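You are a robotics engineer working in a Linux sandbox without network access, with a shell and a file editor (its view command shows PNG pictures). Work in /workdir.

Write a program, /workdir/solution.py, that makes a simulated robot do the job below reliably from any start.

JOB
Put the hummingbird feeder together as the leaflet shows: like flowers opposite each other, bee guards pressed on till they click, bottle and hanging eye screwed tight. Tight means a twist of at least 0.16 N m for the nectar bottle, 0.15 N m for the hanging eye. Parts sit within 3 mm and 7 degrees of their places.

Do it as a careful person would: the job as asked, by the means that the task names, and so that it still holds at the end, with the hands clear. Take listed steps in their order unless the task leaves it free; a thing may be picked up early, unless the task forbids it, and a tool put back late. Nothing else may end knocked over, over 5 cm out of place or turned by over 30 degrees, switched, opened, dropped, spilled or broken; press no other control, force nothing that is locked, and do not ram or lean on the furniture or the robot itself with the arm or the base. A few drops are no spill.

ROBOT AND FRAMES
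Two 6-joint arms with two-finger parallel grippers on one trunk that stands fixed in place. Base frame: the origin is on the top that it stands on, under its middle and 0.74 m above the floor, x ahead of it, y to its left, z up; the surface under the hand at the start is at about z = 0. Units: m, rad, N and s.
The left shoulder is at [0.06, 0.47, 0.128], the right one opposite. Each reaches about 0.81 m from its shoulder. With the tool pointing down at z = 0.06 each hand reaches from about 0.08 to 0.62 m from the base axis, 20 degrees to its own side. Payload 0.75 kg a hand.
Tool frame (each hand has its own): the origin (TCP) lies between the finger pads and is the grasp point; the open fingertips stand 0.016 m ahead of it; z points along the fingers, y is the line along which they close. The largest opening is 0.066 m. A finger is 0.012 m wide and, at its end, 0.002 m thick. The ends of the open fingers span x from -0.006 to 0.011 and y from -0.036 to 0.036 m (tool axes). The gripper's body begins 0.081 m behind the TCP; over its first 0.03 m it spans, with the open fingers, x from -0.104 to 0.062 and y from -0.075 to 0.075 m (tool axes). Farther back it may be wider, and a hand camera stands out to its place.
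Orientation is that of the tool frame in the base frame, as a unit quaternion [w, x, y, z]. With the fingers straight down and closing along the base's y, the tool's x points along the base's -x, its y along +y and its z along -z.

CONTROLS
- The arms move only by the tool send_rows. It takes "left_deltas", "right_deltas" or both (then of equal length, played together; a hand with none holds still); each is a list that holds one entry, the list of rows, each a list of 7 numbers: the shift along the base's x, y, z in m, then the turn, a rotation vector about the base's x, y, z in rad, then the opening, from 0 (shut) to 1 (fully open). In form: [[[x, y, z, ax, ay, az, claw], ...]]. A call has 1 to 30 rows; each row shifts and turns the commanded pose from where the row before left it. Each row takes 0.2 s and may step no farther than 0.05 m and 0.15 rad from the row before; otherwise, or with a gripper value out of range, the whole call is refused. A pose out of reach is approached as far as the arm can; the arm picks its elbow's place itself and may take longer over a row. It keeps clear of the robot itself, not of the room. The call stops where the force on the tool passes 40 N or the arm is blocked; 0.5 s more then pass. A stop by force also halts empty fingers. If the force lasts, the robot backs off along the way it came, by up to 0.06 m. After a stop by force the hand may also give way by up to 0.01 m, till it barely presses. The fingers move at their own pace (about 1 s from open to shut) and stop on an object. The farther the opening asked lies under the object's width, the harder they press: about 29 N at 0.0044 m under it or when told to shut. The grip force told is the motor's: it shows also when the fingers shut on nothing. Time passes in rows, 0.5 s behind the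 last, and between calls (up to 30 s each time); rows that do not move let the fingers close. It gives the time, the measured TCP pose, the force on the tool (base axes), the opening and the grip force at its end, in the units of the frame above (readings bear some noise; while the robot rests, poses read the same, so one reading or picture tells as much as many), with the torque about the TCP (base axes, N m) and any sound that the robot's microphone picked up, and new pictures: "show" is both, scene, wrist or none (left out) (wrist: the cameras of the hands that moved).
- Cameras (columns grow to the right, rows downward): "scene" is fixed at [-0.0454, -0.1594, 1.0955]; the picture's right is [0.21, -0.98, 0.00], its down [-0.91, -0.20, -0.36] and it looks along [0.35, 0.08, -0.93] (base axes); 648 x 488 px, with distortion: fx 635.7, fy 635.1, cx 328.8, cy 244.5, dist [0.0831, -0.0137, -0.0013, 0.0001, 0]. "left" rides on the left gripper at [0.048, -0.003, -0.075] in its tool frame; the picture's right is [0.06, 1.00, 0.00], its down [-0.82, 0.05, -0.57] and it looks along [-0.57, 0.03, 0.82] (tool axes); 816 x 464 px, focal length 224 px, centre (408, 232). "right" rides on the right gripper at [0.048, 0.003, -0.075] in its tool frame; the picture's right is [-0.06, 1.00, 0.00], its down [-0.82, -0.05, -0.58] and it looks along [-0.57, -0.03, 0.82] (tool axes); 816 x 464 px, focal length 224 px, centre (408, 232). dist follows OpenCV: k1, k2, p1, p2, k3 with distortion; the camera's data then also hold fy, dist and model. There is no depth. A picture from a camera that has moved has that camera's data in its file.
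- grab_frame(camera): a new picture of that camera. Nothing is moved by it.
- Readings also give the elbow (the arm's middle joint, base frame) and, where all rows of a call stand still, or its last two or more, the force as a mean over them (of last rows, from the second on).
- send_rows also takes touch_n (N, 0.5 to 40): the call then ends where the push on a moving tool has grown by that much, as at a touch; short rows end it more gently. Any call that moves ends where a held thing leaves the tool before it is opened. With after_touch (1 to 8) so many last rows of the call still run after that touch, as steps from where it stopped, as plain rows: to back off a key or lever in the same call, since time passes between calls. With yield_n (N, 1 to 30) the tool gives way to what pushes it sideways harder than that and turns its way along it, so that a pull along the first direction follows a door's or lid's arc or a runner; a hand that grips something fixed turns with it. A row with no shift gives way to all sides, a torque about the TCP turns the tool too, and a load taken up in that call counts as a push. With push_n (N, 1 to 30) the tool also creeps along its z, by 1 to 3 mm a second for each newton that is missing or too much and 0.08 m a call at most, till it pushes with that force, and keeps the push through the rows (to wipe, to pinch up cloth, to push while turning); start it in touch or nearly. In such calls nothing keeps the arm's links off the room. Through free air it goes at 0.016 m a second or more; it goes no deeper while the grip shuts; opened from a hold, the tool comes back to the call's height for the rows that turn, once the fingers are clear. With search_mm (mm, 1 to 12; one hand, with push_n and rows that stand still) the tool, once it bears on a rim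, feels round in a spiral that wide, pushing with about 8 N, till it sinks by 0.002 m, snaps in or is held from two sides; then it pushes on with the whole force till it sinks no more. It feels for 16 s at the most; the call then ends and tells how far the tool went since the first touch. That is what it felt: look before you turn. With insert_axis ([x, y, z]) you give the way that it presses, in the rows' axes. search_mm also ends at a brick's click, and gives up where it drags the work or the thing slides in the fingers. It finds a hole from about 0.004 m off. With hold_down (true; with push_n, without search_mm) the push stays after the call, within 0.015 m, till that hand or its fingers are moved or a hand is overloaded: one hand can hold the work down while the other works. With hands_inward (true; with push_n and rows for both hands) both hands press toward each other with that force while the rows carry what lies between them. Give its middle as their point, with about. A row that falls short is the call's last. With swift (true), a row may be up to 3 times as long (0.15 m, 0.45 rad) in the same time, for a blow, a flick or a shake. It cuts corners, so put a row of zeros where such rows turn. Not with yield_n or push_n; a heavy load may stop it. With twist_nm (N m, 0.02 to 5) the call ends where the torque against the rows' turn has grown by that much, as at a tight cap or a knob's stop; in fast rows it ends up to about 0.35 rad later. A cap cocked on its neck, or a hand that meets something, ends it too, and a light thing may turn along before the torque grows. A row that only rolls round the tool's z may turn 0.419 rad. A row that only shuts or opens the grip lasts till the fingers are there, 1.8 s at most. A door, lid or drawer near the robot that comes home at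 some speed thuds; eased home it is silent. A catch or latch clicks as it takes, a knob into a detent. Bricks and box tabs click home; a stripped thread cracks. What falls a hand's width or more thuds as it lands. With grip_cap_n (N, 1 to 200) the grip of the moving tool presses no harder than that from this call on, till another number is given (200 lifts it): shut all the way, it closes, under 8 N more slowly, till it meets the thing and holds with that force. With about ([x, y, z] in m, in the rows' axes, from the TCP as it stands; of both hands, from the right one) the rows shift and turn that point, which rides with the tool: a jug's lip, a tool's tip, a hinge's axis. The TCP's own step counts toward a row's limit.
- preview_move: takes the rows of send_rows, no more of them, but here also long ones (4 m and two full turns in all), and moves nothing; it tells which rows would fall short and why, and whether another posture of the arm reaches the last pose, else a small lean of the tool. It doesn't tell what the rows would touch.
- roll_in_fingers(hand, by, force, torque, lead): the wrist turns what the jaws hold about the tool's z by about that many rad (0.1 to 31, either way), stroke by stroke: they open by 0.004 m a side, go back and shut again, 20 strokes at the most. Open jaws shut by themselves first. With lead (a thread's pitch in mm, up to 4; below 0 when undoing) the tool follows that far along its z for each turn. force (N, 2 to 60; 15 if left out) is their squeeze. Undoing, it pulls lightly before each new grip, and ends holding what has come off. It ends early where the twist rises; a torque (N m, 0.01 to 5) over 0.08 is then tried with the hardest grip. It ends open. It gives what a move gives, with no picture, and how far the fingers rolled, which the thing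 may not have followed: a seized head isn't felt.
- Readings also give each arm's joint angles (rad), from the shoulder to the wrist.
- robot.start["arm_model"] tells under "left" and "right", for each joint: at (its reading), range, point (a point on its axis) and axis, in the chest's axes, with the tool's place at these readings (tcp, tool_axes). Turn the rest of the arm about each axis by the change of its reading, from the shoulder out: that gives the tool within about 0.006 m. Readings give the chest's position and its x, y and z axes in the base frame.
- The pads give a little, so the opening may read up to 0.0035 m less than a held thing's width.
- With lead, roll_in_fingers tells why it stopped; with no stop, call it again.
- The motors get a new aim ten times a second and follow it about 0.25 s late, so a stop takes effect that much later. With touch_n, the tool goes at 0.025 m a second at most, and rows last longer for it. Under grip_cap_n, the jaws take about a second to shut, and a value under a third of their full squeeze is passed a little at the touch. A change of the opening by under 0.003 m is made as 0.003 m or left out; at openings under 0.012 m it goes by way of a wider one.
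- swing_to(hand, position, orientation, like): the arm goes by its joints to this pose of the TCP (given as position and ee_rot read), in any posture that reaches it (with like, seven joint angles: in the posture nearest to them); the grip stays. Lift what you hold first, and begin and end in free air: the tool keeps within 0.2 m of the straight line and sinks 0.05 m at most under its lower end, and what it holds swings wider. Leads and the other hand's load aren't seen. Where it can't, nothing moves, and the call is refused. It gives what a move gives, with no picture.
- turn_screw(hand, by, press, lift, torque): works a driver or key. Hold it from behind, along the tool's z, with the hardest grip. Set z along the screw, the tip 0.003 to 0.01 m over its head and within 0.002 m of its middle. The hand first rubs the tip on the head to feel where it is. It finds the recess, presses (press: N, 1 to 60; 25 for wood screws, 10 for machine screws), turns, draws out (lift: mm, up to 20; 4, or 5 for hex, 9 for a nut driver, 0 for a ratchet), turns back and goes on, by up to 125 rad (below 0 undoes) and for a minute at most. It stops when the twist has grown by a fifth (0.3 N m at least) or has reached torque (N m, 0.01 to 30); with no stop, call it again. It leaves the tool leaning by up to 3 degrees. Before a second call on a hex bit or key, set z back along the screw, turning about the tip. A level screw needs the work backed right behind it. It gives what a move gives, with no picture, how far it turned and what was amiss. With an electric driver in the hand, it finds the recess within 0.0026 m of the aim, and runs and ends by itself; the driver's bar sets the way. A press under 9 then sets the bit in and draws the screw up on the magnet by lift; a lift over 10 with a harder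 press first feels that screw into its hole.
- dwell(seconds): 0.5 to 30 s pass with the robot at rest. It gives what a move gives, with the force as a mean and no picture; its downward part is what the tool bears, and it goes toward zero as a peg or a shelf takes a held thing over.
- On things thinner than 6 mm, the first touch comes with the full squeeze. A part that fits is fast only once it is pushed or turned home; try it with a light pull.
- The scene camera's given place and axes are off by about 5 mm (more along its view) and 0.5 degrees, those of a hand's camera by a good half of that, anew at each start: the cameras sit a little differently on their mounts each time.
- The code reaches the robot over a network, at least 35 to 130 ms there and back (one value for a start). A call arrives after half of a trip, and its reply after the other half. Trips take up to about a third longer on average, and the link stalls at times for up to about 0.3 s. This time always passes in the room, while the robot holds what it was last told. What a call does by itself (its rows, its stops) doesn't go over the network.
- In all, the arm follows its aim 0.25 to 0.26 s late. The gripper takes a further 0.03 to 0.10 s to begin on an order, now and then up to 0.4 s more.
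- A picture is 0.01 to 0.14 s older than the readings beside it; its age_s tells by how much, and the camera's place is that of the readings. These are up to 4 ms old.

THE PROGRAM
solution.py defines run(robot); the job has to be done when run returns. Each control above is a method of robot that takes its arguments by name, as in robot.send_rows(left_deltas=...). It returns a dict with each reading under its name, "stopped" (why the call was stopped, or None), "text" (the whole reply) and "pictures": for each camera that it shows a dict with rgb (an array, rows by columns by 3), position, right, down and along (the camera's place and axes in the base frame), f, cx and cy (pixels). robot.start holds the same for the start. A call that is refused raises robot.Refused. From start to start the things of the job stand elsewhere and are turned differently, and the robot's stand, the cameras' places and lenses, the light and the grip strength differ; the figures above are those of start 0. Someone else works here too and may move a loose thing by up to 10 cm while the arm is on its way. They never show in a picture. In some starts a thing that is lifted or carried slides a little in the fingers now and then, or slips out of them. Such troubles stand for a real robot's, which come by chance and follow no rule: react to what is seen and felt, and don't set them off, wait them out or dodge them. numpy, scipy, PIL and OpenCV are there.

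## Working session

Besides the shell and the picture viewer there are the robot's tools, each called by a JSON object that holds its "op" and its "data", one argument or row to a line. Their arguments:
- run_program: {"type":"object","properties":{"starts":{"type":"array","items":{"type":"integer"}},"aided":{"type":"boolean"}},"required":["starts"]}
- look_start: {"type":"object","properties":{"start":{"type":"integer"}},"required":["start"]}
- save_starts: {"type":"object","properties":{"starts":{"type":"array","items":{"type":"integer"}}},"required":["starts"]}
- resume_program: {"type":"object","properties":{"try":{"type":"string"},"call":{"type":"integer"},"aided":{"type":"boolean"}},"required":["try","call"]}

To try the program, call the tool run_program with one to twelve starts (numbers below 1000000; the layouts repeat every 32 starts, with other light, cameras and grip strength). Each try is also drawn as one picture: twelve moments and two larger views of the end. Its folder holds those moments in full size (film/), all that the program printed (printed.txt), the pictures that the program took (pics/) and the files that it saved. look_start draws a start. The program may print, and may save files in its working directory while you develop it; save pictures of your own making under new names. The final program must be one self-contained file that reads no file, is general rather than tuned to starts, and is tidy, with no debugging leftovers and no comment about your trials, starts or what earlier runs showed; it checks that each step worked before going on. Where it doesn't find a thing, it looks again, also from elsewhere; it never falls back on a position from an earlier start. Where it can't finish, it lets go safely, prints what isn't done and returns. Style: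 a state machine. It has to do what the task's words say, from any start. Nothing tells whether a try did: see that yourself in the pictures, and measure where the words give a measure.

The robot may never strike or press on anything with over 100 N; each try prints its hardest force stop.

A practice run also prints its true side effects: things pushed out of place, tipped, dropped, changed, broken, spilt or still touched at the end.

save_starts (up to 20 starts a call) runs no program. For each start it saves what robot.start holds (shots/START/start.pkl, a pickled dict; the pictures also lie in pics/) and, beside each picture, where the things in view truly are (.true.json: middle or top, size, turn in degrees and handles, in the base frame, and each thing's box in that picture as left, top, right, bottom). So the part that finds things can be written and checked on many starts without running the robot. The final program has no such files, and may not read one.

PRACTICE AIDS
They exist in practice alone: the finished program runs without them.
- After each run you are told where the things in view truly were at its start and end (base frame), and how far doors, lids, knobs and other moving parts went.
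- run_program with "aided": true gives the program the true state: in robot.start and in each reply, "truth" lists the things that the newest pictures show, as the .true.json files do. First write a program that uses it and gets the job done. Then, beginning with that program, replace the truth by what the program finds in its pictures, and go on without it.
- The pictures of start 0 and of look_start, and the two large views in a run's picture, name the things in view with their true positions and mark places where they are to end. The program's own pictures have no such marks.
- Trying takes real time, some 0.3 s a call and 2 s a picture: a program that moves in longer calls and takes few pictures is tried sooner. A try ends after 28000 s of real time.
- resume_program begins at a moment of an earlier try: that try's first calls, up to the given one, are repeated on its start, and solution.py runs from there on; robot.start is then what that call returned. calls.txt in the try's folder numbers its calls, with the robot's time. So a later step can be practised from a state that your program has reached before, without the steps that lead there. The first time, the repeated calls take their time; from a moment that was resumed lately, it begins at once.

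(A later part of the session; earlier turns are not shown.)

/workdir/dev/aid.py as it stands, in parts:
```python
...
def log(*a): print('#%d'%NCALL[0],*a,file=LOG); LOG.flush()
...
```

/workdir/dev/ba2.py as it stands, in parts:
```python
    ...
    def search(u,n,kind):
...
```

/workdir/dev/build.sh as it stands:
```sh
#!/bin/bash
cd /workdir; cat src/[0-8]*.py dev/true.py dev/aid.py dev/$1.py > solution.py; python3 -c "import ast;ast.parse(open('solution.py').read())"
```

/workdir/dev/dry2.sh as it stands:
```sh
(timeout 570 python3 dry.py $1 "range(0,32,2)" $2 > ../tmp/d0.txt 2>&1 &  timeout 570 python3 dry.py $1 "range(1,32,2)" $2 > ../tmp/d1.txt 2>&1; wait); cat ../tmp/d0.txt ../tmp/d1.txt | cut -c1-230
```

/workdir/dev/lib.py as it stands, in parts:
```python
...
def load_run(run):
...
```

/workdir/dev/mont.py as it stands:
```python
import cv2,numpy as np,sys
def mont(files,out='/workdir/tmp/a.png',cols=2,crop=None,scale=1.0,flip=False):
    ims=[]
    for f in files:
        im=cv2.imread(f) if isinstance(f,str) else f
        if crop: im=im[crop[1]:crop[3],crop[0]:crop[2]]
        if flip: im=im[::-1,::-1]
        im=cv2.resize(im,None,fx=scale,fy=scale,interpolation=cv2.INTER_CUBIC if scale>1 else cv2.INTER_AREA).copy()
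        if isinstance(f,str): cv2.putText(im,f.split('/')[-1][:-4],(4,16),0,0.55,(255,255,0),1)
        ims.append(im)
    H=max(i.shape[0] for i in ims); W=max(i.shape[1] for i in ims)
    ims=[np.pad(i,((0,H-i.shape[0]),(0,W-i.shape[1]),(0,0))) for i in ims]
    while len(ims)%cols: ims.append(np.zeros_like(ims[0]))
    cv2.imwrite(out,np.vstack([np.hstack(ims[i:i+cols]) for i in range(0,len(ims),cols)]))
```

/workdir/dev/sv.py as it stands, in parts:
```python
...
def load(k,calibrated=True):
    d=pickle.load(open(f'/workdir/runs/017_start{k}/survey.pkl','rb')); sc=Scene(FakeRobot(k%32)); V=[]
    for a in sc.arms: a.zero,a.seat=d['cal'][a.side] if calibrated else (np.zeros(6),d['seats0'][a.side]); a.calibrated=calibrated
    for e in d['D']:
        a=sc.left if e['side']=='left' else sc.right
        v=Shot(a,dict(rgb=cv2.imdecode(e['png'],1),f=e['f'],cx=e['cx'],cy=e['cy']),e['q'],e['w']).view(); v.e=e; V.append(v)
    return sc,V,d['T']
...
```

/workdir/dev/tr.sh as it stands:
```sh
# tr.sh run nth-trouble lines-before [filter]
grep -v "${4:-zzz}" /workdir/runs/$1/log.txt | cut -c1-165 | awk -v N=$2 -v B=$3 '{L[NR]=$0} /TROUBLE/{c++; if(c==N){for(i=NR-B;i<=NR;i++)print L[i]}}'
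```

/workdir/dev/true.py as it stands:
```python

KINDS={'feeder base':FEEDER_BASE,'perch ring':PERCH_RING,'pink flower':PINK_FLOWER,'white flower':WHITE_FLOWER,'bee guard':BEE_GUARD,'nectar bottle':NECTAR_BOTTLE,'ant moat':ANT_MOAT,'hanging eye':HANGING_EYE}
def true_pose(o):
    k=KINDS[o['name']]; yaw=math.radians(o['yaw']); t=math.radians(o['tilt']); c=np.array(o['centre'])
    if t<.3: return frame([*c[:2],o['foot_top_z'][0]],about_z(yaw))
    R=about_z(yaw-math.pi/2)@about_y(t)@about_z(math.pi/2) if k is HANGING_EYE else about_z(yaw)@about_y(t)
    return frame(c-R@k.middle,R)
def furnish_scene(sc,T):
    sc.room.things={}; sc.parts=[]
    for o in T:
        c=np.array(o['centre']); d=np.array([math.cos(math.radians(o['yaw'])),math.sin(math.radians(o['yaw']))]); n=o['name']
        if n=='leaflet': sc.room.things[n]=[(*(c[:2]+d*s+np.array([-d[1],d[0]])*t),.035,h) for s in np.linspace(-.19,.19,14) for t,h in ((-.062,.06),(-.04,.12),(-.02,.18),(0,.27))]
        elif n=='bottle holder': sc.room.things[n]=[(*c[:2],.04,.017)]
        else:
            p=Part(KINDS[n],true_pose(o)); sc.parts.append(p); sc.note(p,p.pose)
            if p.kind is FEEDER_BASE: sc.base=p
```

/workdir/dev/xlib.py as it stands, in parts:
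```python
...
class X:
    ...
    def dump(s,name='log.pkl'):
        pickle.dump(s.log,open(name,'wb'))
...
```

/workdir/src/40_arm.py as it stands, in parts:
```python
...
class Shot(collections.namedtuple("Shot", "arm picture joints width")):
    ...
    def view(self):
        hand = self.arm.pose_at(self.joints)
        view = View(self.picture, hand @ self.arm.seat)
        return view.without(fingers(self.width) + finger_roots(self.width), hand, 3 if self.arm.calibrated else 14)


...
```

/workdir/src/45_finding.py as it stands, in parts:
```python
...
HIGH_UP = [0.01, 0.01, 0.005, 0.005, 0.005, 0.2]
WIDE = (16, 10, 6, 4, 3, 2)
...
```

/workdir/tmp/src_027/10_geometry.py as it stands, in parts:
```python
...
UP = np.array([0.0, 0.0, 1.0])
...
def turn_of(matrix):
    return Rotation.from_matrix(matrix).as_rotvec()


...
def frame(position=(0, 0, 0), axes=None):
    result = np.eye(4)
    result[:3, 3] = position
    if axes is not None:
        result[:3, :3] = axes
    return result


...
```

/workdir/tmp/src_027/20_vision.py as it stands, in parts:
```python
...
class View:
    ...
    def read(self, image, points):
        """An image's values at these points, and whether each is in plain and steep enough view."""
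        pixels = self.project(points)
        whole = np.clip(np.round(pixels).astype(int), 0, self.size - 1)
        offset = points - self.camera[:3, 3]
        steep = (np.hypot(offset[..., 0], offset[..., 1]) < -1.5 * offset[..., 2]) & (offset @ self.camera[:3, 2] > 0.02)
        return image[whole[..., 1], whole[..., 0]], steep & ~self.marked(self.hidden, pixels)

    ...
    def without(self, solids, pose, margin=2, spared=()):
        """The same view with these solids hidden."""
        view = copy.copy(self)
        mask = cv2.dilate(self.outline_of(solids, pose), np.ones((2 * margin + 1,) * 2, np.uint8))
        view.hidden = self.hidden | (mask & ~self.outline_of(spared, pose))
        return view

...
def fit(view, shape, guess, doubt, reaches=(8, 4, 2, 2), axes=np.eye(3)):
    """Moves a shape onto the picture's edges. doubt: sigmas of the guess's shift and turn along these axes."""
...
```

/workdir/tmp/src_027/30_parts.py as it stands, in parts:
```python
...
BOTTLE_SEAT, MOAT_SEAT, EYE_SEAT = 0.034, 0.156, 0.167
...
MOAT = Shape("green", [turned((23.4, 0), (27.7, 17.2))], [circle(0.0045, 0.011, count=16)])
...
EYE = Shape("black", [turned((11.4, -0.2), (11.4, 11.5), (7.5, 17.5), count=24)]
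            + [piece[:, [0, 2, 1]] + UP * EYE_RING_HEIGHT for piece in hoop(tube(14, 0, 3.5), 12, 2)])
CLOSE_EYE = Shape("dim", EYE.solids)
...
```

```bash
cd /workdir/dev; cat dry.py | cut -c1-260
```

```text
# kinematic dry run: perfect arms, no vision
from lib import *
import lib,time,traceback
import os; FLIP=os.environ.get('FLIP')
class Dummy:
    def without(s,*a,**k): return s
    def share(s,*a): return 1
def dry(k,jolt=None,verbose=False):
    job=Job(FakeRobot(k)); sc=job.scene; T=true_things(k); furnish_scene(sc,T); sc.parts.remove(sc.base); job.mounting.base=sc.base; sc.room.things.pop('leaflet',None)
    o=[o for o in T if o['name']=='leaflet']; o=o[0] if o else dict(centre=[.62,0],yaw=-90); y=math.radians(o['yaw']+90)
    sc.room.put_leaflet(on_table(*o['centre'][:2],y)@frame([-.092,0,0])); rng=np.random.default_rng(k+100*(jolt or 0))
    for p in sc.loose(NECTAR_BOTTLE):
        if not p.upright:
            for _ in range(200):
                P=p.kind.resting(p.place,about_z(rng.uniform(0,6.28))@LYING); c=np.array(p.kind.cylinders(P))
                if (sc.room.margin(c[:,:2],[p])-c[:,2]).min()>.002: sc.note(p,P); break
    if jolt:
        p=([sc.base]*4+sc.parts)[rng.integers(4+len(sc.parts))]
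        for _ in range(200):
            a=rng.uniform(0,6.28); P=shifted(p.pose,about_z(a)[:,0]*rng.uniform(.05,.1)); c=np.array(p.kind.cylinders(P))
            if (sc.room.margin(c[:,:2],[p])-c[:,2]).min()>.004 and abs(P[1,3])<.53: sc.note(p,P); break
    if FLIP:
        for p in [sc.loose(PINK_FLOWER)[0],sc.loose(WHITE_FLOWER)[1]]+sc.loose(BEE_GUARD)[:3]:
            sc.note(p,p.kind.resting(p.place,about_z(rng.uniform(0,6.28))@(UPSIDE_DOWN if p.kind is not BEE_GUARD else [UPSIDE_DOWN,LYING,ON_SHOULDER][rng.integers(3)])))
    Q={a:a.solve(a.home) for a in sc.arms}; M=[]; cur=[None]; gaps=[1]
    for a in sc.arms: a.aim=Q[a]; a.adrift=False; a.lead*=0
    Arm.joints=property(lambda a:Q[a]); Arm.width=property(lambda a:max(a.opening,cur[0].grip.width if cur[0] else 0)); Arm.look=lambda a:Dummy()
    def send(a,aims,free=True,**o):
        for q in aims: assert (q>a.limits[:,0]-.02).all() and (q<a.limits[:,1]+.02).all(),'limit'
        a.aim=Q[a]=aims[-1]; return 'twist' if 'twist_nm' in o and rng.random()<.4 else None
    Arm.send=send; Arm.bearing=lambda a,q,f:(setattr(a.link,'clicks',a.link.clicks+1),q)[1]; Mounting.tighten=lambda s,q:True
    lib.fit=lambda v,s,g,*a,**k:Fit(g,1,200); lib.fit_resting=lambda v,k,g:Fit(g,1,200); lib.fit_holes=lambda v,k,g,r:Fit(g,1,200); lib.fit_close=lambda v,k,g:Fit(g,1,200)
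    def take(h,m): cur[0]=m; M.append(m.part.kind.name.split()[-1][:2]+m.arm.side[0].upper()*(m.arm is sc.left)+('%d'%round(math.degrees(angle_between((m.part.pose@m.grasp)[:3,2],-UP)))).lstrip('0')+('^' if not m.part.upright and m.goal[2,2]>.9 else '' if m.go
    Handling.take=take; Handling.seize=lambda h,m:(cur.__setitem__(0,m),_seize(h,m))
    st=State.RING; t=time.time()
    try:
        while st is not State.FINISH and len(M)<45: st=getattr(job,st.name.lower())()
    except Trouble as e: M.append(f'TROUBLE {e} base {sc.base.place}')
    except AssertionError as e: M.append('ASSERT '+traceback.format_exc()[-600:])
    return M,time.time()-t,job
_c=Mounting.catches; Mounting.catches=lambda s,m:(_c(s,m),s.arm.glide(shifted(s.arm.pose,-UP*.025)),True)[2]
_take=Handling.take; _seize=Handling.seize; _j=Arm.joints; _w=Arm.width
def one(k,j=0):
    Arm.joints,Arm.width=_j,_w
    return dry(k,j)
if __name__=='__main__':
    N=[]
    for j in eval(sys.argv[1]):
      for k in eval(sys.argv[2]):
        M,t,job=one(k,j); N.append(len(M))
        if len(M)>int(sys.argv[3]) or M[-1][:4] in('TROU','ASSE') or not job.scene.mounted(HANGING_EYE): print(k,j,len(M),'%.0fs'%t,' '.join(m for m in M if len(m)>2),flush=True)
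    print('moves',np.mean(N),max(N))
```

```bash
cd /workdir/dev; export OMP_NUM_THREADS=1; sed -i 's/a.adrift=False; a.lead\*=0/a.adrift=False; a.lead*=0; LEAD_PER_REACH[:]=0; USUAL_LEAD[:]=0/' dry.py; timeout 500 bash dry2.sh "[0]" 19 2>&1 | tail -12 | cut -c1-200; bash build.sh full; cat full.py
```

```text
moves 16.5 18
7 0 10 2s riL bo10> TROUBLE no loose bee guard is to be seen base [ 0.187 -0.019]
moves 15.75 18
```

{"op": "run_program", "data": {
  "starts": [106,109,123,103,127,98,100,105,107,110,114,121],
  "aided": true
}}

```text
start 106: the program ran to its end; ended at 1045 s after 663 calls; force stops 0; side effects: none; picture: runs/028_start106/film.png
truly, at the start (base frame, m): feeder base middle [0.327, 0.033, 0.028], turned -85.0 degrees; perch ring middle [0.294, 0.301, 0.006], turned -5.0 degrees; white flower middle [0.127, -0.115, 0.006], turned -28.0 degrees; pink flower middle [0.479, 0.01, 0.006], turned 76.0 degrees; white flower middle [0.148, -0.248, 0.006], turned 57.0 degrees; pink flower middle [0.215, -0.101, 0.006], turned 85.0 degrees; ant moat middle [0.575, -0.279, 0.009], turned -132.0 degrees; bee guard middle [0.23, -0.188, 0.007], turned -160.0 degrees; bee guard middle [0.291, -0.202, 0.007], turned 29.0 degrees; bee guard middle [0.353, -0.16, 0.007], turned 118.0 degrees; bee guard middle [0.3, -0.288, 0.007], turned -113.0 degrees; nectar bottle middle [0.18, 0.01, 0.029], turned -90.0 degrees; hanging eye middle [0.47, 0.335, 0.008], turned 161.0 degrees; bottle holder middle [0.435, -0.19, 0.009], turned -90.0 degrees; leaflet middle [0.623, 0.082, 0.133], turned -88.0 degrees
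truly, at the end (base frame, m): feeder base middle [0.435, -0.353, 0.028], turned -97.0 degrees; perch ring middle [0.435, -0.354, 0.018], turned -142.0 degrees; white flower middle [0.395, -0.386, 0.04], turned -2.0 degrees; pink flower middle [0.469, -0.396, 0.04], turned -37.0 degrees; white flower middle [0.477, -0.32, 0.04], turned 24.0 degrees; pink flower middle [0.402, -0.312, 0.04], turned 111.0 degrees; ant moat middle [0.435, -0.354, 0.165], turned -71.0 degrees; bee guard middle [0.403, -0.312, 0.054], turned -30.0 degrees; bee guard middle [0.394, -0.386, 0.054], turned -115.0 degrees; bee guard middle [0.468, -0.395, 0.054], turned 64.0 degrees; bee guard middle [0.477, -0.321, 0.054], turned -78.0 degrees; nectar bottle middle [0.435, -0.353, 0.105], turned -38.0 degrees; hanging eye middle [0.435, -0.353, 0.19], turned 130.0 degrees; bottle holder middle [0.435, -0.19, 0.009], turned -90.0 degrees
EYE: the hanging eye is not where it was
EYE: the hanging eye is not where it was
EYE: the hanging eye is not where it was
The feeder is put together.

start 109: the program ran to its end; ended at 1248 s after 773 calls; force stops 0; side effects: none; picture: runs/028_start109/film.png
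truly, at the start (base frame, m): feeder base middle [0.26, -0.034, 0.028], turned 87.0 degrees; perch ring middle [0.272, 0.291, 0.006], turned 58.0 degrees; white flower middle [0.246, -0.31, 0.006], turned 156.0 degrees; pink flower middle [0.241, -0.377, 0.006], turned -158.0 degrees; white flower middle [0.126, 0.023, 0.006], turned 158.0 degrees; pink flower middle [0.059, -0.271, 0.006], turned -79.0 degrees; ant moat middle [0.412, -0.055, 0.009], turned -73.0 degrees; bee guard middle [0.088, -0.133, 0.007], turned 150.0 degrees; bee guard middle [0.37, -0.262, 0.007], turned -133.0 degrees; bee guard middle [0.34, -0.355, 0.007], turned 111.0 degrees; bee guard middle [0.087, -0.2, 0.007], turned 61.0 degrees; nectar bottle middle [0.438, -0.387, 0.029], turned 128.0 degrees; hanging eye middle [0.404, 0.101, 0.008], turned -172.0 degrees; bottle holder middle [0.385, -0.19, 0.009], turned -90.0 degrees; leaflet middle [0.575, -0.011, 0.133], turned -90.0 degrees
truly, at the end (base frame, m): feeder base middle [0.077, -0.166, 0.028], turned 72.0 degrees; perch ring middle [0.076, -0.166, 0.018], turned -109.0 degrees; white flower middle [0.101, -0.213, 0.04], turned 66.0 degrees; pink flower middle [0.031, -0.19, 0.04], turned -9.0 degrees; white flower middle [0.054, -0.12, 0.04], turned -40.0 degrees; pink flower middle [0.124, -0.144, 0.04], turned -133.0 degrees; ant moat middle [0.078, -0.166, 0.165], turned -69.0 degrees; bee guard middle [0.101, -0.214, 0.054], turned 87.0 degrees; bee guard middle [0.03, -0.19, 0.054], turned -8.0 degrees; bee guard middle [0.054, -0.119, 0.054], turned -133.0 degrees; bee guard middle [0.125, -0.143, 0.054], turned 88.0 degrees; nectar bottle middle [0.077, -0.166, 0.105], turned -6.0 degrees; hanging eye middle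 [0.077, -0.166, 0.19], turned -179.0 degrees; bottle holder middle [0.385, -0.19, 0.009], turned -90.0 degrees
EYE: the hanging eye is not where it was
EYE: the fingers do not hold the hanging eye rightly
EYE: the hanging eye is not where it was
EYE: neither hand can take the hanging eye
EYE: no loose hanging eye is to be seen
EYE: neither hand can take the hanging eye
The feeder is put together.

start 123: the program ran to its end; ended at 1132 s after 657 calls; force stops 0; side effects: none; picture: runs/028_start123/film.png
truly, at the start (base frame, m): feeder base middle [0.208, -0.082, 0.028], turned 160.0 degrees; perch ring middle [0.237, 0.299, 0.006], turned -19.0 degrees; white flower middle [0.119, -0.289, 0.006], turned -14.0 degrees; pink flower middle [0.215, -0.248, 0.006], turned 56.0 degrees; white flower middle [0.243, -0.379, 0.006], turned 35.0 degrees; pink flower middle [0.357, 0.055, 0.006], turned 64.0 degrees; ant moat middle [0.473, -0.277, 0.009], turned 88.0 degrees; bee guard middle [0.357, -0.329, 0.007], turned 25.0 degrees; bee guard middle [0.426, -0.046, 0.007], turned -156.0 degrees; bee guard middle [0.301, -0.35, 0.007], turned -127.0 degrees; bee guard middle [0.325, -0.237, 0.007], turned 53.0 degrees; nectar bottle middle [0.464, -0.089, 0.029], turned 64.0 degrees; hanging eye middle [0.439, 0.056, 0.008], turned -71.0 degrees; bottle holder middle [0.435, -0.19, 0.009], turned -90.0 degrees
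truly, at the end (base frame, m): feeder base middle [0.212, -0.087, 0.028], turned 163.0 degrees; perch ring middle [0.212, -0.087, 0.018], turned 73.0 degrees; white flower middle [0.259, -0.062, 0.04], turned -60.0 degrees; pink flower middle [0.186, -0.04, 0.04], turned -153.0 degrees; white flower middle [0.165, -0.113, 0.04], turned -137.0 degrees; pink flower middle [0.236, -0.133, 0.04], turned 99.0 degrees; ant moat middle [0.213, -0.087, 0.165], turned -63.0 degrees; bee guard middle [0.259, -0.062, 0.054], turned 54.0 degrees; bee guard middle [0.237, -0.134, 0.054], turned -118.0 degrees; bee guard middle [0.187, -0.04, 0.054], turned -6.0 degrees; bee guard middle [0.165, -0.112, 0.054], turned -104.0 degrees; nectar bottle middle [0.212, -0.087, 0.105], turned -92.0 degrees; hanging eye middle [0.212, -0.087, 0.19], turned -19.0 degrees; bottle holder middle [0.435, -0.19, 0.009], turned -90.0 degrees
GUARDS: no loose bee guard is to be seen
EYE: the hanging eye has slipped in the fingers
The feeder is put together.

start 103: the program ran to its end; ended at 993 s after 582 calls; force stops 0; side effects: none; picture: runs/028_start103/film.png
truly, at the start (base frame, m): feeder base middle [0.187, -0.019, 0.028], turned 73.0 degrees; perch ring middle [0.194, 0.284, 0.006], turned 74.0 degrees; white flower middle [0.283, -0.158, 0.006], turned -127.0 degrees; pink flower middle [0.269, -0.241, 0.006], turned -83.0 degrees; white flower middle [0.394, -0.029, 0.006], turned -22.0 degrees; pink flower middle [0.431, -0.317, 0.006], turned 166.0 degrees; ant moat middle [0.42, -0.46, 0.009], turned 129.0 degrees; bee guard middle [0.303, -0.498, 0.007], turned -87.0 degrees; bee guard middle [0.212, -0.352, 0.007], turned -72.0 degrees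; bee guard middle [0.267, -0.359, 0.007], turned -130.0 degrees; bee guard middle [0.044, -0.129, 0.007], turned -106.0 degrees; nectar bottle middle [0.039, -0.219, 0.029], turned -170.0 degrees; hanging eye middle [0.409, 0.095, 0.008], turned 9.0 degrees; bottle holder middle [0.385, -0.24, 0.009], turned -90.0 degrees
truly, at the end (base frame, m): feeder base middle [0.189, -0.061, 0.028], turned 75.0 degrees; perch ring middle [0.19, -0.062, 0.018], turned -106.0 degrees; white flower middle [0.162, -0.017, 0.04], turned -114.0 degrees; pink flower middle [0.234, -0.035, 0.04], turned 154.0 degrees; white flower middle [0.216, -0.107, 0.04], turned -13.0 degrees; pink flower middle [0.143, -0.088, 0.04], turned -88.0 degrees; ant moat middle [0.189, -0.062, 0.165], turned -17.0 degrees; bee guard middle [0.143, -0.088, 0.054], turned 130.0 degrees; bee guard middle [0.235, -0.035, 0.054], turned -81.0 degrees; bee guard middle [0.163, -0.015, 0.054], turned -39.0 degrees; bee guard middle [0.215, -0.107, 0.054], turned 139.0 degrees; nectar bottle middle [0.189, -0.061, 0.105], turned 43.0 degrees; hanging eye middle [0.189, -0.061, 0.19], turned 36.0 degrees; bottle holder middle [0.385, -0.24, 0.009], turned -90.0 degrees
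The feeder is put together.

start 127: the program ran to its end; ended at 1034 s after 642 calls; force stops 0; side effects: none; picture: runs/028_start127/film.png
truly, at the start (base frame, m): feeder base middle [0.384, 0.023, 0.028], turned 94.0 degrees; perch ring middle [0.27, 0.349, 0.006], turned -107.0 degrees; white flower middle [0.243, 0.178, 0.006], turned 135.0 degrees; pink flower middle [0.234, -0.004, 0.006], turned -119.0 degrees; white flower middle [0.566, -0.281, 0.006], turned 57.0 degrees; pink flower middle [0.174, -0.172, 0.006], turned -163.0 degrees; ant moat middle [0.388, -0.419, 0.009], turned -138.0 degrees; bee guard middle [0.137, -0.001, 0.007], turned 87.0 degrees; bee guard middle [0.266, -0.06, 0.007], turned -14.0 degrees; bee guard middle [0.421, -0.279, 0.007], turned -141.0 degrees; bee guard middle [0.365, -0.313, 0.007], turned -93.0 degrees; nectar bottle middle [0.327, -0.182, 0.029], turned 20.0 degrees; hanging eye middle [0.406, 0.142, 0.008], turned 75.0 degrees; bottle holder middle [0.435, -0.19, 0.009], turned -90.0 degrees; leaflet middle [0.625, 0.024, 0.133], turned -92.0 degrees
truly, at the end (base frame, m): feeder base middle [0.477, -0.419, 0.028], turned 79.0 degrees; perch ring middle [0.477, -0.419, 0.018], turned 79.0 degrees; white flower middle [0.506, -0.465, 0.04], turned -44.0 degrees; pink flower middle [0.432, -0.449, 0.04], turned 160.0 degrees; white flower middle [0.448, -0.377, 0.04], turned -71.0 degrees; pink flower middle [0.521, -0.389, 0.04], turned 88.0 degrees; ant moat middle [0.476, -0.419, 0.165], turned -13.0 degrees; bee guard middle [0.506, -0.464, 0.054], turned 54.0 degrees; bee guard middle [0.433, -0.449, 0.054], turned -158.0 degrees; bee guard middle [0.448, -0.375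, 0.054], turned -33.0 degrees; bee guard middle [0.521, -0.39, 0.054], turned -64.0 degrees; nectar bottle middle [0.477, -0.419, 0.105], turned -55.0 degrees; hanging eye middle [0.477, -0.419, 0.19], turned 133.0 degrees; bottle holder middle [0.435, -0.19, 0.009], turned -90.0 degrees
FLOWERS: the base is not where it was
The feeder is put together.

start 98: the program ran to its end; ended at 1251 s after 764 calls; force stops 0; side effects: none; picture: runs/028_start98/film.png
truly, at the start (base frame, m): feeder base middle [0.27, 0.05, 0.028], turned -90.0 degrees; perch ring middle [0.326, 0.274, 0.006], turned -106.0 degrees; white flower middle [0.114, -0.044, 0.006], turned 45.0 degrees; pink flower middle [0.408, -0.349, 0.006], turned -161.0 degrees; white flower middle [0.479, -0.193, 0.006], turned 121.0 degrees; pink flower middle [0.198, -0.214, 0.006], turned -83.0 degrees; ant moat middle [0.14, -0.335, 0.009], turned -67.0 degrees; bee guard middle [0.206, -0.12, 0.007], turned 98.0 degrees; bee guard middle [0.156, -0.165, 0.007], turned -45.0 degrees; bee guard middle [0.249, -0.152, 0.007], turned 45.0 degrees; bee guard middle [0.126, -0.122, 0.007], turned -77.0 degrees; nectar bottle middle [0.352, -0.194, 0.029], turned 135.0 degrees; hanging eye middle [0.397, 0.037, 0.008], turned -154.0 degrees; bottle holder middle [0.385, -0.14, 0.009], turned -90.0 degrees; leaflet middle [0.585, 0.091, 0.133], turned -89.0 degrees
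truly, at the end (base frame, m): feeder base middle [0.471, -0.402, 0.028], turned -117.0 degrees; perch ring middle [0.47, -0.402, 0.018], turned 154.0 degrees; white flower middle [0.454, -0.352, 0.04], turned -163.0 degrees; pink flower middle [0.421, -0.419, 0.04], turned -93.0 degrees; white flower middle [0.486, -0.452, 0.04], turned 126.0 degrees; pink flower middle [0.52, -0.387, 0.04], turned -145.0 degrees; ant moat middle [0.471, -0.403, 0.165], turned -1.0 degrees; bee guard middle [0.487, -0.452, 0.054], turned 69.0 degrees; bee guard middle [0.522, -0.386, 0.054], turned -25.0 degrees; bee guard middle [0.421, -0.418, 0.054], turned -106.0 degrees; bee guard middle [0.455, -0.351, 0.054], turned 45.0 degrees; nectar bottle middle [0.471, -0.402, 0.105], turned -96.0 degrees; hanging eye middle [0.471, -0.402, 0.19], turned 132.0 degrees; bottle holder middle [0.385, -0.14, 0.009], turned -90.0 degrees
FLOWERS: the white flower is not where it was
BOTTLE: the bottle is not where it was
The feeder is put together.

start 100: the program ran to its end; ended at 1959 s after 1058 calls; force stops 0; side effects: none; picture: runs/028_start100/film.png
truly, at the start (base frame, m): feeder base middle [0.228, -0.002, 0.028], turned 73.0 degrees; perch ring middle [0.238, 0.302, 0.006], turned 68.0 degrees; white flower middle [0.196, -0.173, 0.006], turned -153.0 degrees; pink flower middle [0.62, -0.304, 0.006], turned -9.0 degrees; white flower middle [0.376, -0.049, 0.006], turned -47.0 degrees; pink flower middle [0.403, 0.108, 0.006], turned 132.0 degrees; ant moat middle [0.356, -0.301, 0.009], turned -92.0 degrees; bee guard middle [0.351, -0.121, 0.007], turned -126.0 degrees; bee guard middle [0.436, -0.11, 0.007], turned 51.0 degrees; bee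 guard middle [0.238, -0.355, 0.007], turned -25.0 degrees; bee guard middle [0.341, -0.36, 0.007], turned 44.0 degrees; nectar bottle middle [0.095, -0.215, 0.029], turned 86.0 degrees; hanging eye middle [0.286, -0.195, 0.008], turned -51.0 degrees; bottle holder middle [0.435, -0.19, 0.009], turned -90.0 degrees
truly, at the end (base frame, m): feeder base middle [0.238, -0.099, 0.028], turned 62.0 degrees; perch ring middle [0.236, -0.099, 0.018], turned -116.0 degrees; white flower middle [0.288, -0.083, 0.04], turned 72.0 degrees; pink flower middle [0.254, -0.149, 0.04], turned 32.0 degrees; white flower middle [0.188, -0.115, 0.04], turned -10.0 degrees; pink flower middle [0.222, -0.049, 0.04], turned -15.0 degrees; ant moat middle [0.237, -0.1, 0.165], turned 105.0 degrees; bee guard middle [0.254, -0.15, 0.054], turned 178.0 degrees; bee guard middle [0.187, -0.115, 0.054], turned 106.0 degrees; bee guard middle [0.288, -0.084, 0.054], turned -35.0 degrees; bee guard middle [0.222, -0.049, 0.054], turned 109.0 degrees; nectar bottle middle [0.238, -0.099, 0.105], turned -35.0 degrees; hanging eye middle [0.238, -0.099, 0.194], turned -140.0 degrees; bottle holder middle [0.435, -0.19, 0.009], turned -90.0 degrees
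FLOWERS: the pink flower has slipped in the fingers
FLOWERS: no loose pink flower or white flower is to be seen
MOAT: the bottle is not where it was
EYE: the hanging eye is not where it was
EYE: neither hand can take the hanging eye
EYE: neither hand can take the hanging eye
EYE: neither hand can take the hanging eye
EYE: no loose hanging eye is to be seen
EYE: no loose hanging eye is to be seen
EYE: neither hand can take the hanging eye
Not done: hanging eye.

start 105: the program ran to its end; ended at 1022 s after 638 calls; force stops 0; side effects: none; picture: runs/028_start105/film.png
truly, at the start (base frame, m): feeder base middle [0.214, -0.017, 0.028], turned -103.0 degrees; perch ring middle [0.312, 0.245, 0.006], turned -77.0 degrees; white flower middle [0.573, -0.254, 0.006], turned -49.0 degrees; pink flower middle [0.273, -0.401, 0.006], turned 13.0 degrees; white flower middle [0.226, -0.292, 0.006], turned -110.0 degrees; pink flower middle [0.181, -0.208, 0.006], turned 174.0 degrees; ant moat middle [0.443, -0.289, 0.009], turned -85.0 degrees; bee guard middle [0.455, 0.087, 0.007], turned -90.0 degrees; bee guard middle [0.349, -0.017, 0.007], turned -93.0 degrees; bee guard middle [0.373, -0.389, 0.007], turned 60.0 degrees; bee guard middle [0.227, -0.362, 0.007], turned -12.0 degrees; nectar bottle middle [0.429, -0.119, 0.029], turned -31.0 degrees; hanging eye middle [0.348, 0.047, 0.008], turned 171.0 degrees; bottle holder middle [0.435, -0.19, 0.009], turned -90.0 degrees
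truly, at the end (base frame, m): feeder base middle [0.208, -0.064, 0.028], turned -141.0 degrees; perch ring middle [0.208, -0.064, 0.018], turned 131.0 degrees; white flower middle [0.203, -0.118, 0.04], turned -47.0 degrees; pink flower middle [0.155, -0.059, 0.04], turned 159.0 degrees; white flower middle [0.213, -0.012, 0.04], turned -75.0 degrees; pink flower middle [0.261, -0.069, 0.04], turned 45.0 degrees; ant moat middle [0.208, -0.065, 0.165], turned 86.0 degrees; bee guard middle [0.202, -0.117, 0.054], turned 164.0 degrees; bee guard middle [0.261, -0.07, 0.054], turned -15.0 degrees; bee guard middle [0.155, -0.059, 0.054], turned -132.0 degrees; bee guard middle [0.214, -0.012, 0.054], turned 41.0 degrees; nectar bottle middle [0.208, -0.064, 0.105], turned -42.0 degrees; hanging eye middle [0.208, -0.064, 0.19], turned 163.0 degrees; bottle holder middle [0.435, -0.19, 0.009], turned -90.0 degrees
BOTTLE: the bottle is not where it was
BOTTLE: the bottle is not where it was
The feeder is put together.

start 107: the program ran to its end; ended at 1090 s after 665 calls; force stops 0; side effects: none; picture: runs/028_start107/film.png
truly, at the start (base frame, m): feeder base middle [0.196, -0.032, 0.028], turned -87.0 degrees; perch ring middle [0.221, 0.224, 0.006], turned 54.0 degrees; white flower middle [0.371, 0.031, 0.006], turned -47.0 degrees; pink flower middle [0.406, 0.172, 0.006], turned 144.0 degrees; white flower middle [0.256, -0.449, 0.006], turned 151.0 degrees; pink flower middle [0.497, -0.35, 0.006], turned -92.0 degrees; ant moat middle [0.352, -0.334, 0.009], turned 87.0 degrees; bee guard middle [0.344, -0.517, 0.007], turned -166.0 degrees; bee guard middle [0.423, -0.113, 0.007], turned 72.0 degrees; bee guard middle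 [0.151, -0.277, 0.007], turned -46.0 degrees; bee guard middle [0.188, -0.212, 0.007], turned -172.0 degrees; nectar bottle middle [0.274, -0.283, 0.029], turned -86.0 degrees; hanging eye middle [0.352, -0.095, 0.008], turned -153.0 degrees; leaflet middle [0.569, -0.05, 0.133], turned -90.0 degrees; bottle holder middle [0.385, -0.24, 0.009], turned -90.0 degrees
truly, at the end (base frame, m): feeder base middle [0.172, -0.061, 0.028], turned -109.0 degrees; perch ring middle [0.172, -0.061, 0.018], turned -153.0 degrees; white flower middle [0.196, -0.109, 0.04], turned -16.0 degrees; pink flower middle [0.124, -0.085, 0.04], turned -140.0 degrees; white flower middle [0.149, -0.015, 0.04], turned -85.0 degrees; pink flower middle [0.22, -0.037, 0.04], turned 52.0 degrees; ant moat middle [0.173, -0.062, 0.165], turned -76.0 degrees; bee guard middle [0.148, -0.013, 0.054], turned -50.0 degrees; bee guard middle [0.124, -0.084, 0.054], turned 78.0 degrees; bee guard middle [0.219, -0.038, 0.054], turned -85.0 degrees; bee guard middle [0.195, -0.109, 0.054], turned 128.0 degrees; nectar bottle middle [0.172, -0.061, 0.105], turned 17.0 degrees; hanging eye middle [0.172, -0.061, 0.19], turned -7.0 degrees; bottle holder middle [0.385, -0.24, 0.009], turned -90.0 degrees
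RING: the base is not where it was
The feeder is put together.

start 110: the program ran to its end; ended at 973 s after 602 calls; force stops 0; side effects: none; picture: runs/028_start110/film.png
truly, at the start (base frame, m): feeder base middle [0.331, 0.065, 0.028], turned -3.0 degrees; perch ring middle [0.329, 0.309, 0.006], turned -22.0 degrees; white flower middle [0.17, 0.038, 0.006], turned -27.0 degrees; pink flower middle [0.123, -0.262, 0.006], turned 129.0 degrees; white flower middle [0.229, -0.072, 0.006], turned 1.0 degrees; pink flower middle [0.243, -0.192, 0.006], turned 26.0 degrees; ant moat middle [0.513, -0.302, 0.009], turned 101.0 degrees; bee guard middle [0.434, -0.302, 0.007], turned -172.0 degrees; bee guard middle [0.158, -0.162, 0.007], turned -145.0 degrees; bee guard middle [0.111, -0.203, 0.007], turned -115.0 degrees; bee guard middle [0.571, -0.349, 0.007], turned -86.0 degrees; nectar bottle middle [0.383, -0.469, 0.029], turned 76.0 degrees; hanging eye middle [0.452, -0.045, 0.008], turned 159.0 degrees; bottle holder middle [0.435, -0.19, 0.009], turned -90.0 degrees; leaflet middle [0.619, 0.0, 0.133], turned -90.0 degrees
truly, at the end (base frame, m): feeder base middle [0.289, -0.228, 0.028], turned -27.0 degrees; perch ring middle [0.289, -0.228, 0.018], turned -161.0 degrees; white flower middle [0.272, -0.179, 0.04], turned -129.0 degrees; pink flower middle [0.34, -0.21, 0.04], turned 78.0 degrees; white flower middle [0.306, -0.279, 0.04], turned -161.0 degrees; pink flower middle [0.239, -0.244, 0.04], turned 63.0 degrees; ant moat middle [0.29, -0.228, 0.165], turned -15.0 degrees; bee guard middle [0.306, -0.279, 0.054], turned 117.0 degrees; bee guard middle [0.273, -0.178, 0.054], turned -40.0 degrees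; bee guard middle [0.34, -0.212, 0.054], turned -153.0 degrees; bee guard middle [0.239, -0.245, 0.054], turned -89.0 degrees; nectar bottle middle [0.289, -0.228, 0.105], turned -29.0 degrees; hanging eye middle [0.289, -0.228, 0.19], turned 159.0 degrees; bottle holder middle [0.435, -0.19, 0.009], turned -90.0 degrees
The feeder is put together.

start 114: the program ran to its end; ended at 1108 s after 639 calls; force stops 0; side effects: none; picture: runs/028_start114/film.png
truly, at the start (base frame, m): feeder base middle [0.292, 0.022, 0.028], turned -178.0 degrees; perch ring middle [0.243, 0.341, 0.006], turned -97.0 degrees; white flower middle [0.365, 0.147, 0.006], turned 81.0 degrees; pink flower middle [0.083, -0.127, 0.006], turned 89.0 degrees; white flower middle [0.285, -0.269, 0.006], turned 172.0 degrees; pink flower middle [0.438, -0.021, 0.006], turned 34.0 degrees; ant moat middle [0.46, -0.238, 0.009], turned -86.0 degrees; bee guard middle [0.1, 0.028, 0.007], turned -116.0 degrees; bee guard middle [0.34, -0.224, 0.007], turned -158.0 degrees; bee guard middle [0.249, -0.107, 0.007], turned -136.0 degrees; bee guard middle [0.362, -0.393, 0.007], turned -96.0 degrees; nectar bottle middle [0.11, -0.166, 0.029], turned 147.0 degrees; hanging eye middle [0.173, -0.102, 0.008], turned -1.0 degrees; leaflet middle [0.583, 0.035, 0.133], turned -90.0 degrees; bottle holder middle [0.385, -0.14, 0.009], turned -90.0 degrees
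truly, at the end (base frame, m): feeder base middle [0.501, -0.408, 0.028], turned -158.0 degrees; perch ring middle [0.501, -0.408, 0.018], turned 111.0 degrees; white flower middle [0.48, -0.458, 0.04], turned -131.0 degrees; pink flower middle [0.549, -0.428, 0.04], turned 107.0 degrees; white flower middle [0.522, -0.359, 0.04], turned 117.0 degrees; pink flower middle [0.453, -0.388, 0.04], turned -19.0 degrees; ant moat middle [0.501, -0.409, 0.165], turned 69.0 degrees; bee guard middle [0.55, -0.429, 0.054], turned -105.0 degrees; bee guard middle [0.481, -0.457, 0.054], turned 86.0 degrees; bee guard middle [0.452, -0.388, 0.054], turned 13.0 degrees; nectar bottle middle [0.501, -0.408, 0.105], turned -33.0 degrees; hanging eye middle [0.501, -0.408, 0.19], turned 134.0 degrees; bottle holder middle [0.385, -0.14, 0.009], turned -90.0 degrees
GUARDS: the bee guard is not where it was
The feeder is put together.

start 121: the program ran to its end; ended at 1081 s after 662 calls; force stops 0; side effects: none; picture: runs/028_start121/film.png
truly, at the start (base frame, m): feeder base middle [0.173, -0.162, 0.028], turned -177.0 degrees; perch ring middle [0.349, 0.341, 0.006], turned -131.0 degrees; white flower middle [0.184, -0.017, 0.006], turned 73.0 degrees; pink flower middle [0.394, 0.11, 0.006], turned 42.0 degrees; white flower middle [0.288, -0.3, 0.006], turned 35.0 degrees; pink flower middle [0.394, -0.086, 0.006], turned 67.0 degrees; ant moat middle [0.14, -0.342, 0.009], turned -34.0 degrees; bee guard middle [0.395, -0.277, 0.007], turned -72.0 degrees; bee guard middle [0.272, -0.429, 0.007], turned 89.0 degrees; bee guard middle [0.243, -0.023, 0.007], turned -178.0 degrees; bee guard middle [0.344, -0.165, 0.007], turned -147.0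 degrees; nectar bottle middle [0.468, -0.348, 0.029], turned -102.0 degrees; hanging eye middle [0.355, 0.016, 0.008], turned 48.0 degrees; leaflet middle [0.622, -0.03, 0.133], turned -93.0 degrees; bottle holder middle [0.435, -0.19, 0.009], turned -90.0 degrees
truly, at the end (base frame, m): feeder base middle [0.139, -0.129, 0.028], turned -10.0 degrees; perch ring middle [0.14, -0.129, 0.018], turned -96.0 degrees; white flower middle [0.183, -0.098, 0.04], turned 4.0 degrees; pink flower middle [0.171, -0.173, 0.04], turned -71.0 degrees; white flower middle [0.096, -0.159, 0.04], turned 128.0 degrees; pink flower middle [0.107, -0.087, 0.04], turned -112.0 degrees; ant moat middle [0.139, -0.129, 0.165], turned 141.0 degrees; bee guard middle [0.096, -0.16, 0.054], turned 146.0 degrees; bee guard middle [0.108, -0.086, 0.054], turned -161.0 degrees; bee guard middle [0.17, -0.172, 0.054], turned 104.0 degrees; bee guard middle [0.182, -0.098, 0.054], turned -135.0 degrees; nectar bottle middle [0.139, -0.129, 0.105], turned -168.0 degrees; hanging eye middle [0.139, -0.129, 0.19], turned -169.0 degrees; bottle holder middle [0.435, -0.19, 0.009], turned -90.0 degrees
EYE: the hanging eye is not where it was
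EYE: the hanging eye is not where it was
The feeder is put together.
```

```bash
cd /workdir; cp -r src tmp/src_028; for a in "106 1 9" "106 2 5" "106 3 5" "121 1 8" "121 2 5" "109 1 8" "109 2 9" "109 3 5" "100 4 9"; do set -- $a; echo "== $a"; bash dev/tr.sh 028_start$1 $2 $3 bear; done
```

```text
== 106 1 9
#487      fit dim 0.73/88 [ 0.1 -0.1  0.5] [0.  0.  1.5]
#487   seen [ 442.  -355.6] T(438 -357 z170 yaw-142 tilt0)
#488    ! head pan, tilt: [-0.051, 0.962]
#489      fit green 0.75/111 [1.8 2.4 2.7] [0.  0.  2.8]
#489      fit dim 0.45/91 [-0.3 -0.9 -4.3] [0.1 0.  0.8]
#489   seen [ 443.4 -354.1] T(438 -357 z170 yaw-142 tilt0)
#490    ! head pan, tilt: [-0.051, 0.962]
#491      fit green 0.73/112 [1.7 2.3 2.5] [-0.   0.  -0.1]
#491      fit dim 0.28/94 [-0.4 -0.8 -5.2] [0.1 0.  0.2]
#491 TROUBLE the hanging eye is not where it was
== 106 2 5
#523      fit dim 0.67/84 [-0.1 -0.4 -0.4] [ 0.  -0.  17.6]
#523   seen [ 441.7 -356.1] T(438 -357 z170 yaw-142 tilt0)
#524    ! head pan, tilt: [-0.051, 0.962]
#525      fit green 0.76/109 [-0.9  4.4  1.9] [-0.   0.   4.8]
#525      fit dim 0.20/93 [ 0.3 -0.4 -0.2] [ 0.1  0.1 -9.3]
#525 TROUBLE the hanging eye is not where it was
== 106 3 5
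#554    ! head pan, tilt: [-0.051, 0.962]
#555 survey bas(443 -356)
#556    ! head pan, tilt: [-0.051, 0.962]
#557      fit green 0.78/105 [-1.3  1.5 -0.7] [ 0.   0.  -0.2]
#557      fit dim 0.28/93 [ 0.4 -0.3  2.4] [0.  0.  2.2]
#557 TROUBLE the hanging eye is not where it was
== 121 1 8
#516      fit green 0.73/109 [-1.4  3.1 -1.3] [ 0.  -0.   2.6]
#516      fit dim 0.51/95 [ 0.3 -0.6 -4.9] [ 0.1  0.1 -1.4]
#516   seen [ 142.1 -119.5] T(143 -128 z170 yaw104 tilt0)
#518      fit green 0.70/118 [-1.2  3.5 -0.7] [0.  0.  0.2]
#518      fit dim 0.50/92 [ 0.1 -0.4 -3.2] [ 0.1  0.  -4. ]
#518   seen [ 141.  -116.4] T(143 -128 z170 yaw104 tilt0)
#520      fit green 0.74/123 [-1.4  3.1 -0.6] [ 0.  -0.   0.9]
#520      fit dim 0.35/89 [ 0.5 -0.3 -3.5] [ 0.   0.1 -5.2]
#520 TROUBLE the hanging eye is not where it was
== 121 2 5
#552      fit green 0.69/96 [ 4.1  2.5 -4.1] [0. 0. 1.]
#552      fit dim 0.72/75 [-0.2 -0.2  0.4] [  0.   -0.  -27.3]
#552   seen [ 143.4 -125.7] T(143 -128 z170 yaw104 tilt0)
#554      fit green 0.74/106 [ 4.5  2.3 -1.2] [ 0.   0.  -3.3]
#554      fit dim 0.35/78 [-0.8 -0.2  0.2] [-0.  -0.1 17.6]
#554 TROUBLE the hanging eye is not where it was
== 109 1 8
#459      fit green 0.71/99 [-2.9  1.9 -5.7] [-0.  -0.  -1.2]
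#459      fit dim 0.62/87 [ 0.2 -0.   0. ] [0.  0.  3.5]
#459   seen [238.5 -89.1] T(239 -92 z170 yaw-91 tilt0)
#461      fit green 0.73/109 [-2.9  2.  -0.7] [ 0. -0. -1.]
#461      fit dim 0.41/94 [1.3 0.1 0. ] [ 0.   0.2 -9. ]
#461   seen [237. -87.] T(239 -92 z170 yaw-91 tilt0)
#463      fit green 0.73/114 [-3.2  1.7 -0.7] [ 0. -0.  0.]
#463      fit dim 0.27/90 [ 0.1 -0.1 -0.9] [  0.    0.  -18.2]
#463 TROUBLE the hanging eye is not where it was
== 109 2 9
#495   seen [238.4 -89.4] T(239 -92 z170 yaw-91 tilt0)
#497      fit green 0.73/108 [-0.6  2.4 -1. ] [ 0.  -0.   0.4]
#497      fit dim 0.70/92 [ 0.8 -0.  -0.5] [ 0.   0.1 -0.4]
#497   seen [238.7 -87. ] T(239 -92 z170 yaw-91 tilt0)
#499      fit green 0.74/112 [-0.6  2.  -0.9] [ 0.  -0.   1.6]
#499      fit dim 0.70/94 [ 0.4 -0.5 -3.2] [ 0.1  0.1 -1.7]
#499   seen [238.5 -85.6] T(239 -92 z170 yaw-91 tilt0)
#500     settled 1 [-0.7 -0.2 -0.2]
#502     settled 1 [-0.7  1.3 -2. ]
#503 TROUBLE the fingers do not hold the hanging eye rightly
== 109 3 5
#539      fit green 0.74/112 [-2.   2.5 -1. ] [ 0.  -0.  -2.1]
#539      fit dim 0.39/99 [ 1.  -0.2 -1.8] [ 0.1  0.2 -8.1]
#539   seen [234.5 -84.9] T(237 -92 z170 yaw-91 tilt0)
#541      fit green 0.74/118 [-1.9  2.2 -0.2] [-0.  -0.  -0.6]
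#541      fit dim 0.24/84 [ 0.1 -0.2 -1.6] [  0.    0.  -16.8]
#541 TROUBLE the hanging eye is not where it was
== 100 4 9
#684   let go [ 477.6 -400.9  166.4] [14.2  2.7 10.1]
#687      fit base 1.00/69 [-1.2 -1.2 -2.8] [-0.   0.  -0.1]
#687      fit dim 0.81/99 [-0.  -0.3 -4.2] [-1.8  2.7  0.5]
#687   ON hanging eye T(481 -402 z170 yaw-142 tilt0) T(481 -402 z0 yaw61 tilt0)
#689      fit green 0.66/98 [ 0.3 -1.  -7.6] [-0.   0.  -1.4]
#689      fit dim 0.44/82 [0.2 0.4 1.5] [-0.   0.   6.3]
#689   seen [ 478.1 -401.5] T(481 -402 z170 yaw-142 tilt0)
#691      fit green 0.70/110 [ 0.2 -0.7 -4.6] [0. 0. 1.]
#691      fit dim 0.33/86 [-0.1  0.4  1.5] [-0.   0.   6.1]
#691 TROUBLE the hanging eye is not where it was
```

```bash
cd /workdir/dev; export OMP_NUM_THREADS=1; cat > ey.py <<'E'
from lib import *
import re
out=[]
for run in sorted(r.split('/')[-1] for r in glob.glob('/workdir/runs/02[78]_start*')):
    L=open(f'/workdir/runs/{run}/log.txt').read().split('\n'); I=[i for i,l in enumerate(L) if 'CATCH True' in l]
    if not I: continue
    sc,d,shot=load_run(run); i=I[0]; n=lambda l:int(l.split()[0][1:]); ref=np.array(re.search(r'\[(.*?)\]',next(l for l in L[i:] if 'let go' in l))[1].split(),float)/1000
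    j=next(j for j in range(i,len(L)) if ' ON ' in L[j]); ns=[]
    for l in L[j+1:]:
        if 'settled' in l or 'TROUBLE' in l: break
        if 'fit dim' in l: ns.append(n(l))
    g=next(f for f in d['FITS'] if f[0]==ns[0] and f[1]=='dim')[2]
    out.append((run,ref,frame([*ref[:2],.170],g[:3,:3]),[shot(m).view() for m in ns]))
pickle.dump(out,open('/workdir/tmp/ey.pkl','wb'))
E
python3 ey.py; cat > t1.py <<'E'
from lib import *
E={}
for run,ref,g,V in pickle.load(open('/workdir/tmp/ey.pkl','rb')):
    s=run[:3]+run[9:]
    for name in 'abc':
        pose=g
        for v in V:
            if name=='a': f=fit(v,CLOSE_EYE,pose,HIGH_UP,WIDE)
            elif name=='c': f=fit(v,CLOSE_EYE,frame([*pose[:2,3],.168],pose[:3,:3]),[.01,.01,.001,.005,.005,.2],WIDE)
            else:
                m=fit(v.without(EYE.solids,pose),MOAT,frame([*pose[:2,3],MOAT_SEAT]),HIGH_UP,WIDE); f=fit(v,CLOSE_EYE,frame(m.pose[:3,3]+UP*.014,pose[:3,:3]),[.001,.001,.001,.005,.005,.2],WIDE[2:])
            pose=f.pose
        e=((pose[:3,3]-ref)@g[:3,:3]*1000); E.setdefault(name,[]).append(np.r_[e,f.agreement]); s+='  %s %.2f %s %d'%(name,f.agreement,e.round(1),math.degrees(turn_of(pose[:3,:3]@g[:3,:3].T)[2]))
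    print(s)
for k,e in E.items(): print(k,np.mean(e,0).round(2),np.std(e,0).round(2))
E
python3 t1.py
```

```text
0271  a 0.79 [-2.9  0.6 -4.8] 5  b 0.71 [-0.3  0.1  0.4] 2  c 0.76 [-1.6  0.4 -1.1] 4
02717  a 0.68 [ 4.2  0.4 -4.5] 4  b 0.69 [1.9 0.2 0.7] 4  c 0.73 [ 2.4  0.1 -0.3] 5
02720  a 0.62 [-4.5  0.2 -7.3] 2  b 0.61 [-0.   0.1  0.4] 2  c 0.55 [-0.6  0.1  0.6] 2
02722  a 0.84 [-3.5  0.3 -3.9] 2  b 0.81 [-1.3  0.1  0.5] 1  c 0.79 [-2.1  0.3 -1.1] 2
02726  a 0.79 [-0.5  2.4 -9.7] -7  b 0.63 [ 1.   1.5 -5.2] -7  c 0.69 [ 0.3  1.9 -6.5] -4
02728  a 0.82 [-5.4 -0.4 -3.9] 5  b 0.79 [-3.9 -0.4 -0.2] 4  c 0.77 [-4.3 -0.2 -0.6] 5
0273  a 0.81 [-2.7  0.6 -1.8] 0  b 0.82 [-1.6  0.6  0.4] 0  c 0.83 [-2.   0.7 -0.4] 0
02731  a 0.60 [-3.6 -0.5 -5.1] 1  b 0.58 [-1.4 -0.6  1.7] 0  c 0.63 [-3.1 -0.5 -3. ] 1
0277  a 0.76 [ 2.7  4.3 -5.1] 2  b 0.76 [ 1.8  4.5 -3.3] 1  c 0.77 [ 2.   4.5 -2.9] 1
028100  a 0.50 [-1.9 -0.1 -1. ] 8  b 0.48 [-1.4  0.  -0.8] 8  c 0.52 [-1.1  0.1  1.4] 9
028103  a 0.74 [ 2.4 -0.4 -1.8] 4  b 0.65 [ 1.2 -0.1  2.1] 3  c 0.79 [ 1.9 -0.3  0.3] 3
028105  a 0.81 [-2.5  0.5 -2.4] 2  b 0.77 [-1.3  0.4  1.1] 2  c 0.76 [-2.1  0.4 -0.3] 2
028106  a 0.53 [-4.6 -0.2 -7.8] 6  b 0.57 [-3.3 -0.5 -3.3] 5  c 0.60 [-4.5 -0.3 -7.2] 6
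028107  a 0.79 [ 4.9  2.1 -5.9] 5  b 0.78 [ 2.4  2.2 -1.7] 4  c 0.80 [ 2.7  2.2 -1.5] 4
028109  a 0.78 [-2.  -1.9 -5.7] 5  b 0.79 [-0.8 -2.4 -2.9] 3  c 0.80 [-1.3 -2.1 -4.1] 4
028110  a 0.57 [-3.   1.7 -3.4] 3  b 0.60 [-1.2  1.3  0.4] 0  c 0.55 [-2.   1.6 -1.3] 2
028114  a 0.66 [-4.5  1.  -5.8] 2  b 0.61 [-1.5  0.7 -0.1] 3  c 0.62 [-2.1  0.7  0.2] 5
028121  a 0.80 [ 5.6  0.1 -4.2] 4  b 0.71 [3.4 0.4 0.8] 2  c 0.72 [ 4.1  0.4 -0.5] 3
028123  a 0.90 [-2.  -0.8 -6.4] 6  b 0.75 [ 0.5 -1.1 -1.7] 4  c 0.75 [-0.5 -1.  -3.5] 5
028127  a 0.63 [-3.6  1.  -3.4] 4  b 0.57 [-2.   0.9  1. ] 1  c 0.62 [-3.5  1.  -3. ] 4
02898  a 0.57 [-5.4  1.3 -3.8] 1  b 0.54 [-1.7  0.6  1.6] 0  c 0.52 [-1.6  0.8  1.8] 0
a [-1.57  0.59 -4.65  0.71] [3.36 1.27 2.07 0.11]
b [-0.45  0.4  -0.38  0.68] [1.82 1.31 1.87 0.1 ]
c [-0.9   0.51 -1.56  0.69] [2.29 1.28 2.29 0.1 ]
```

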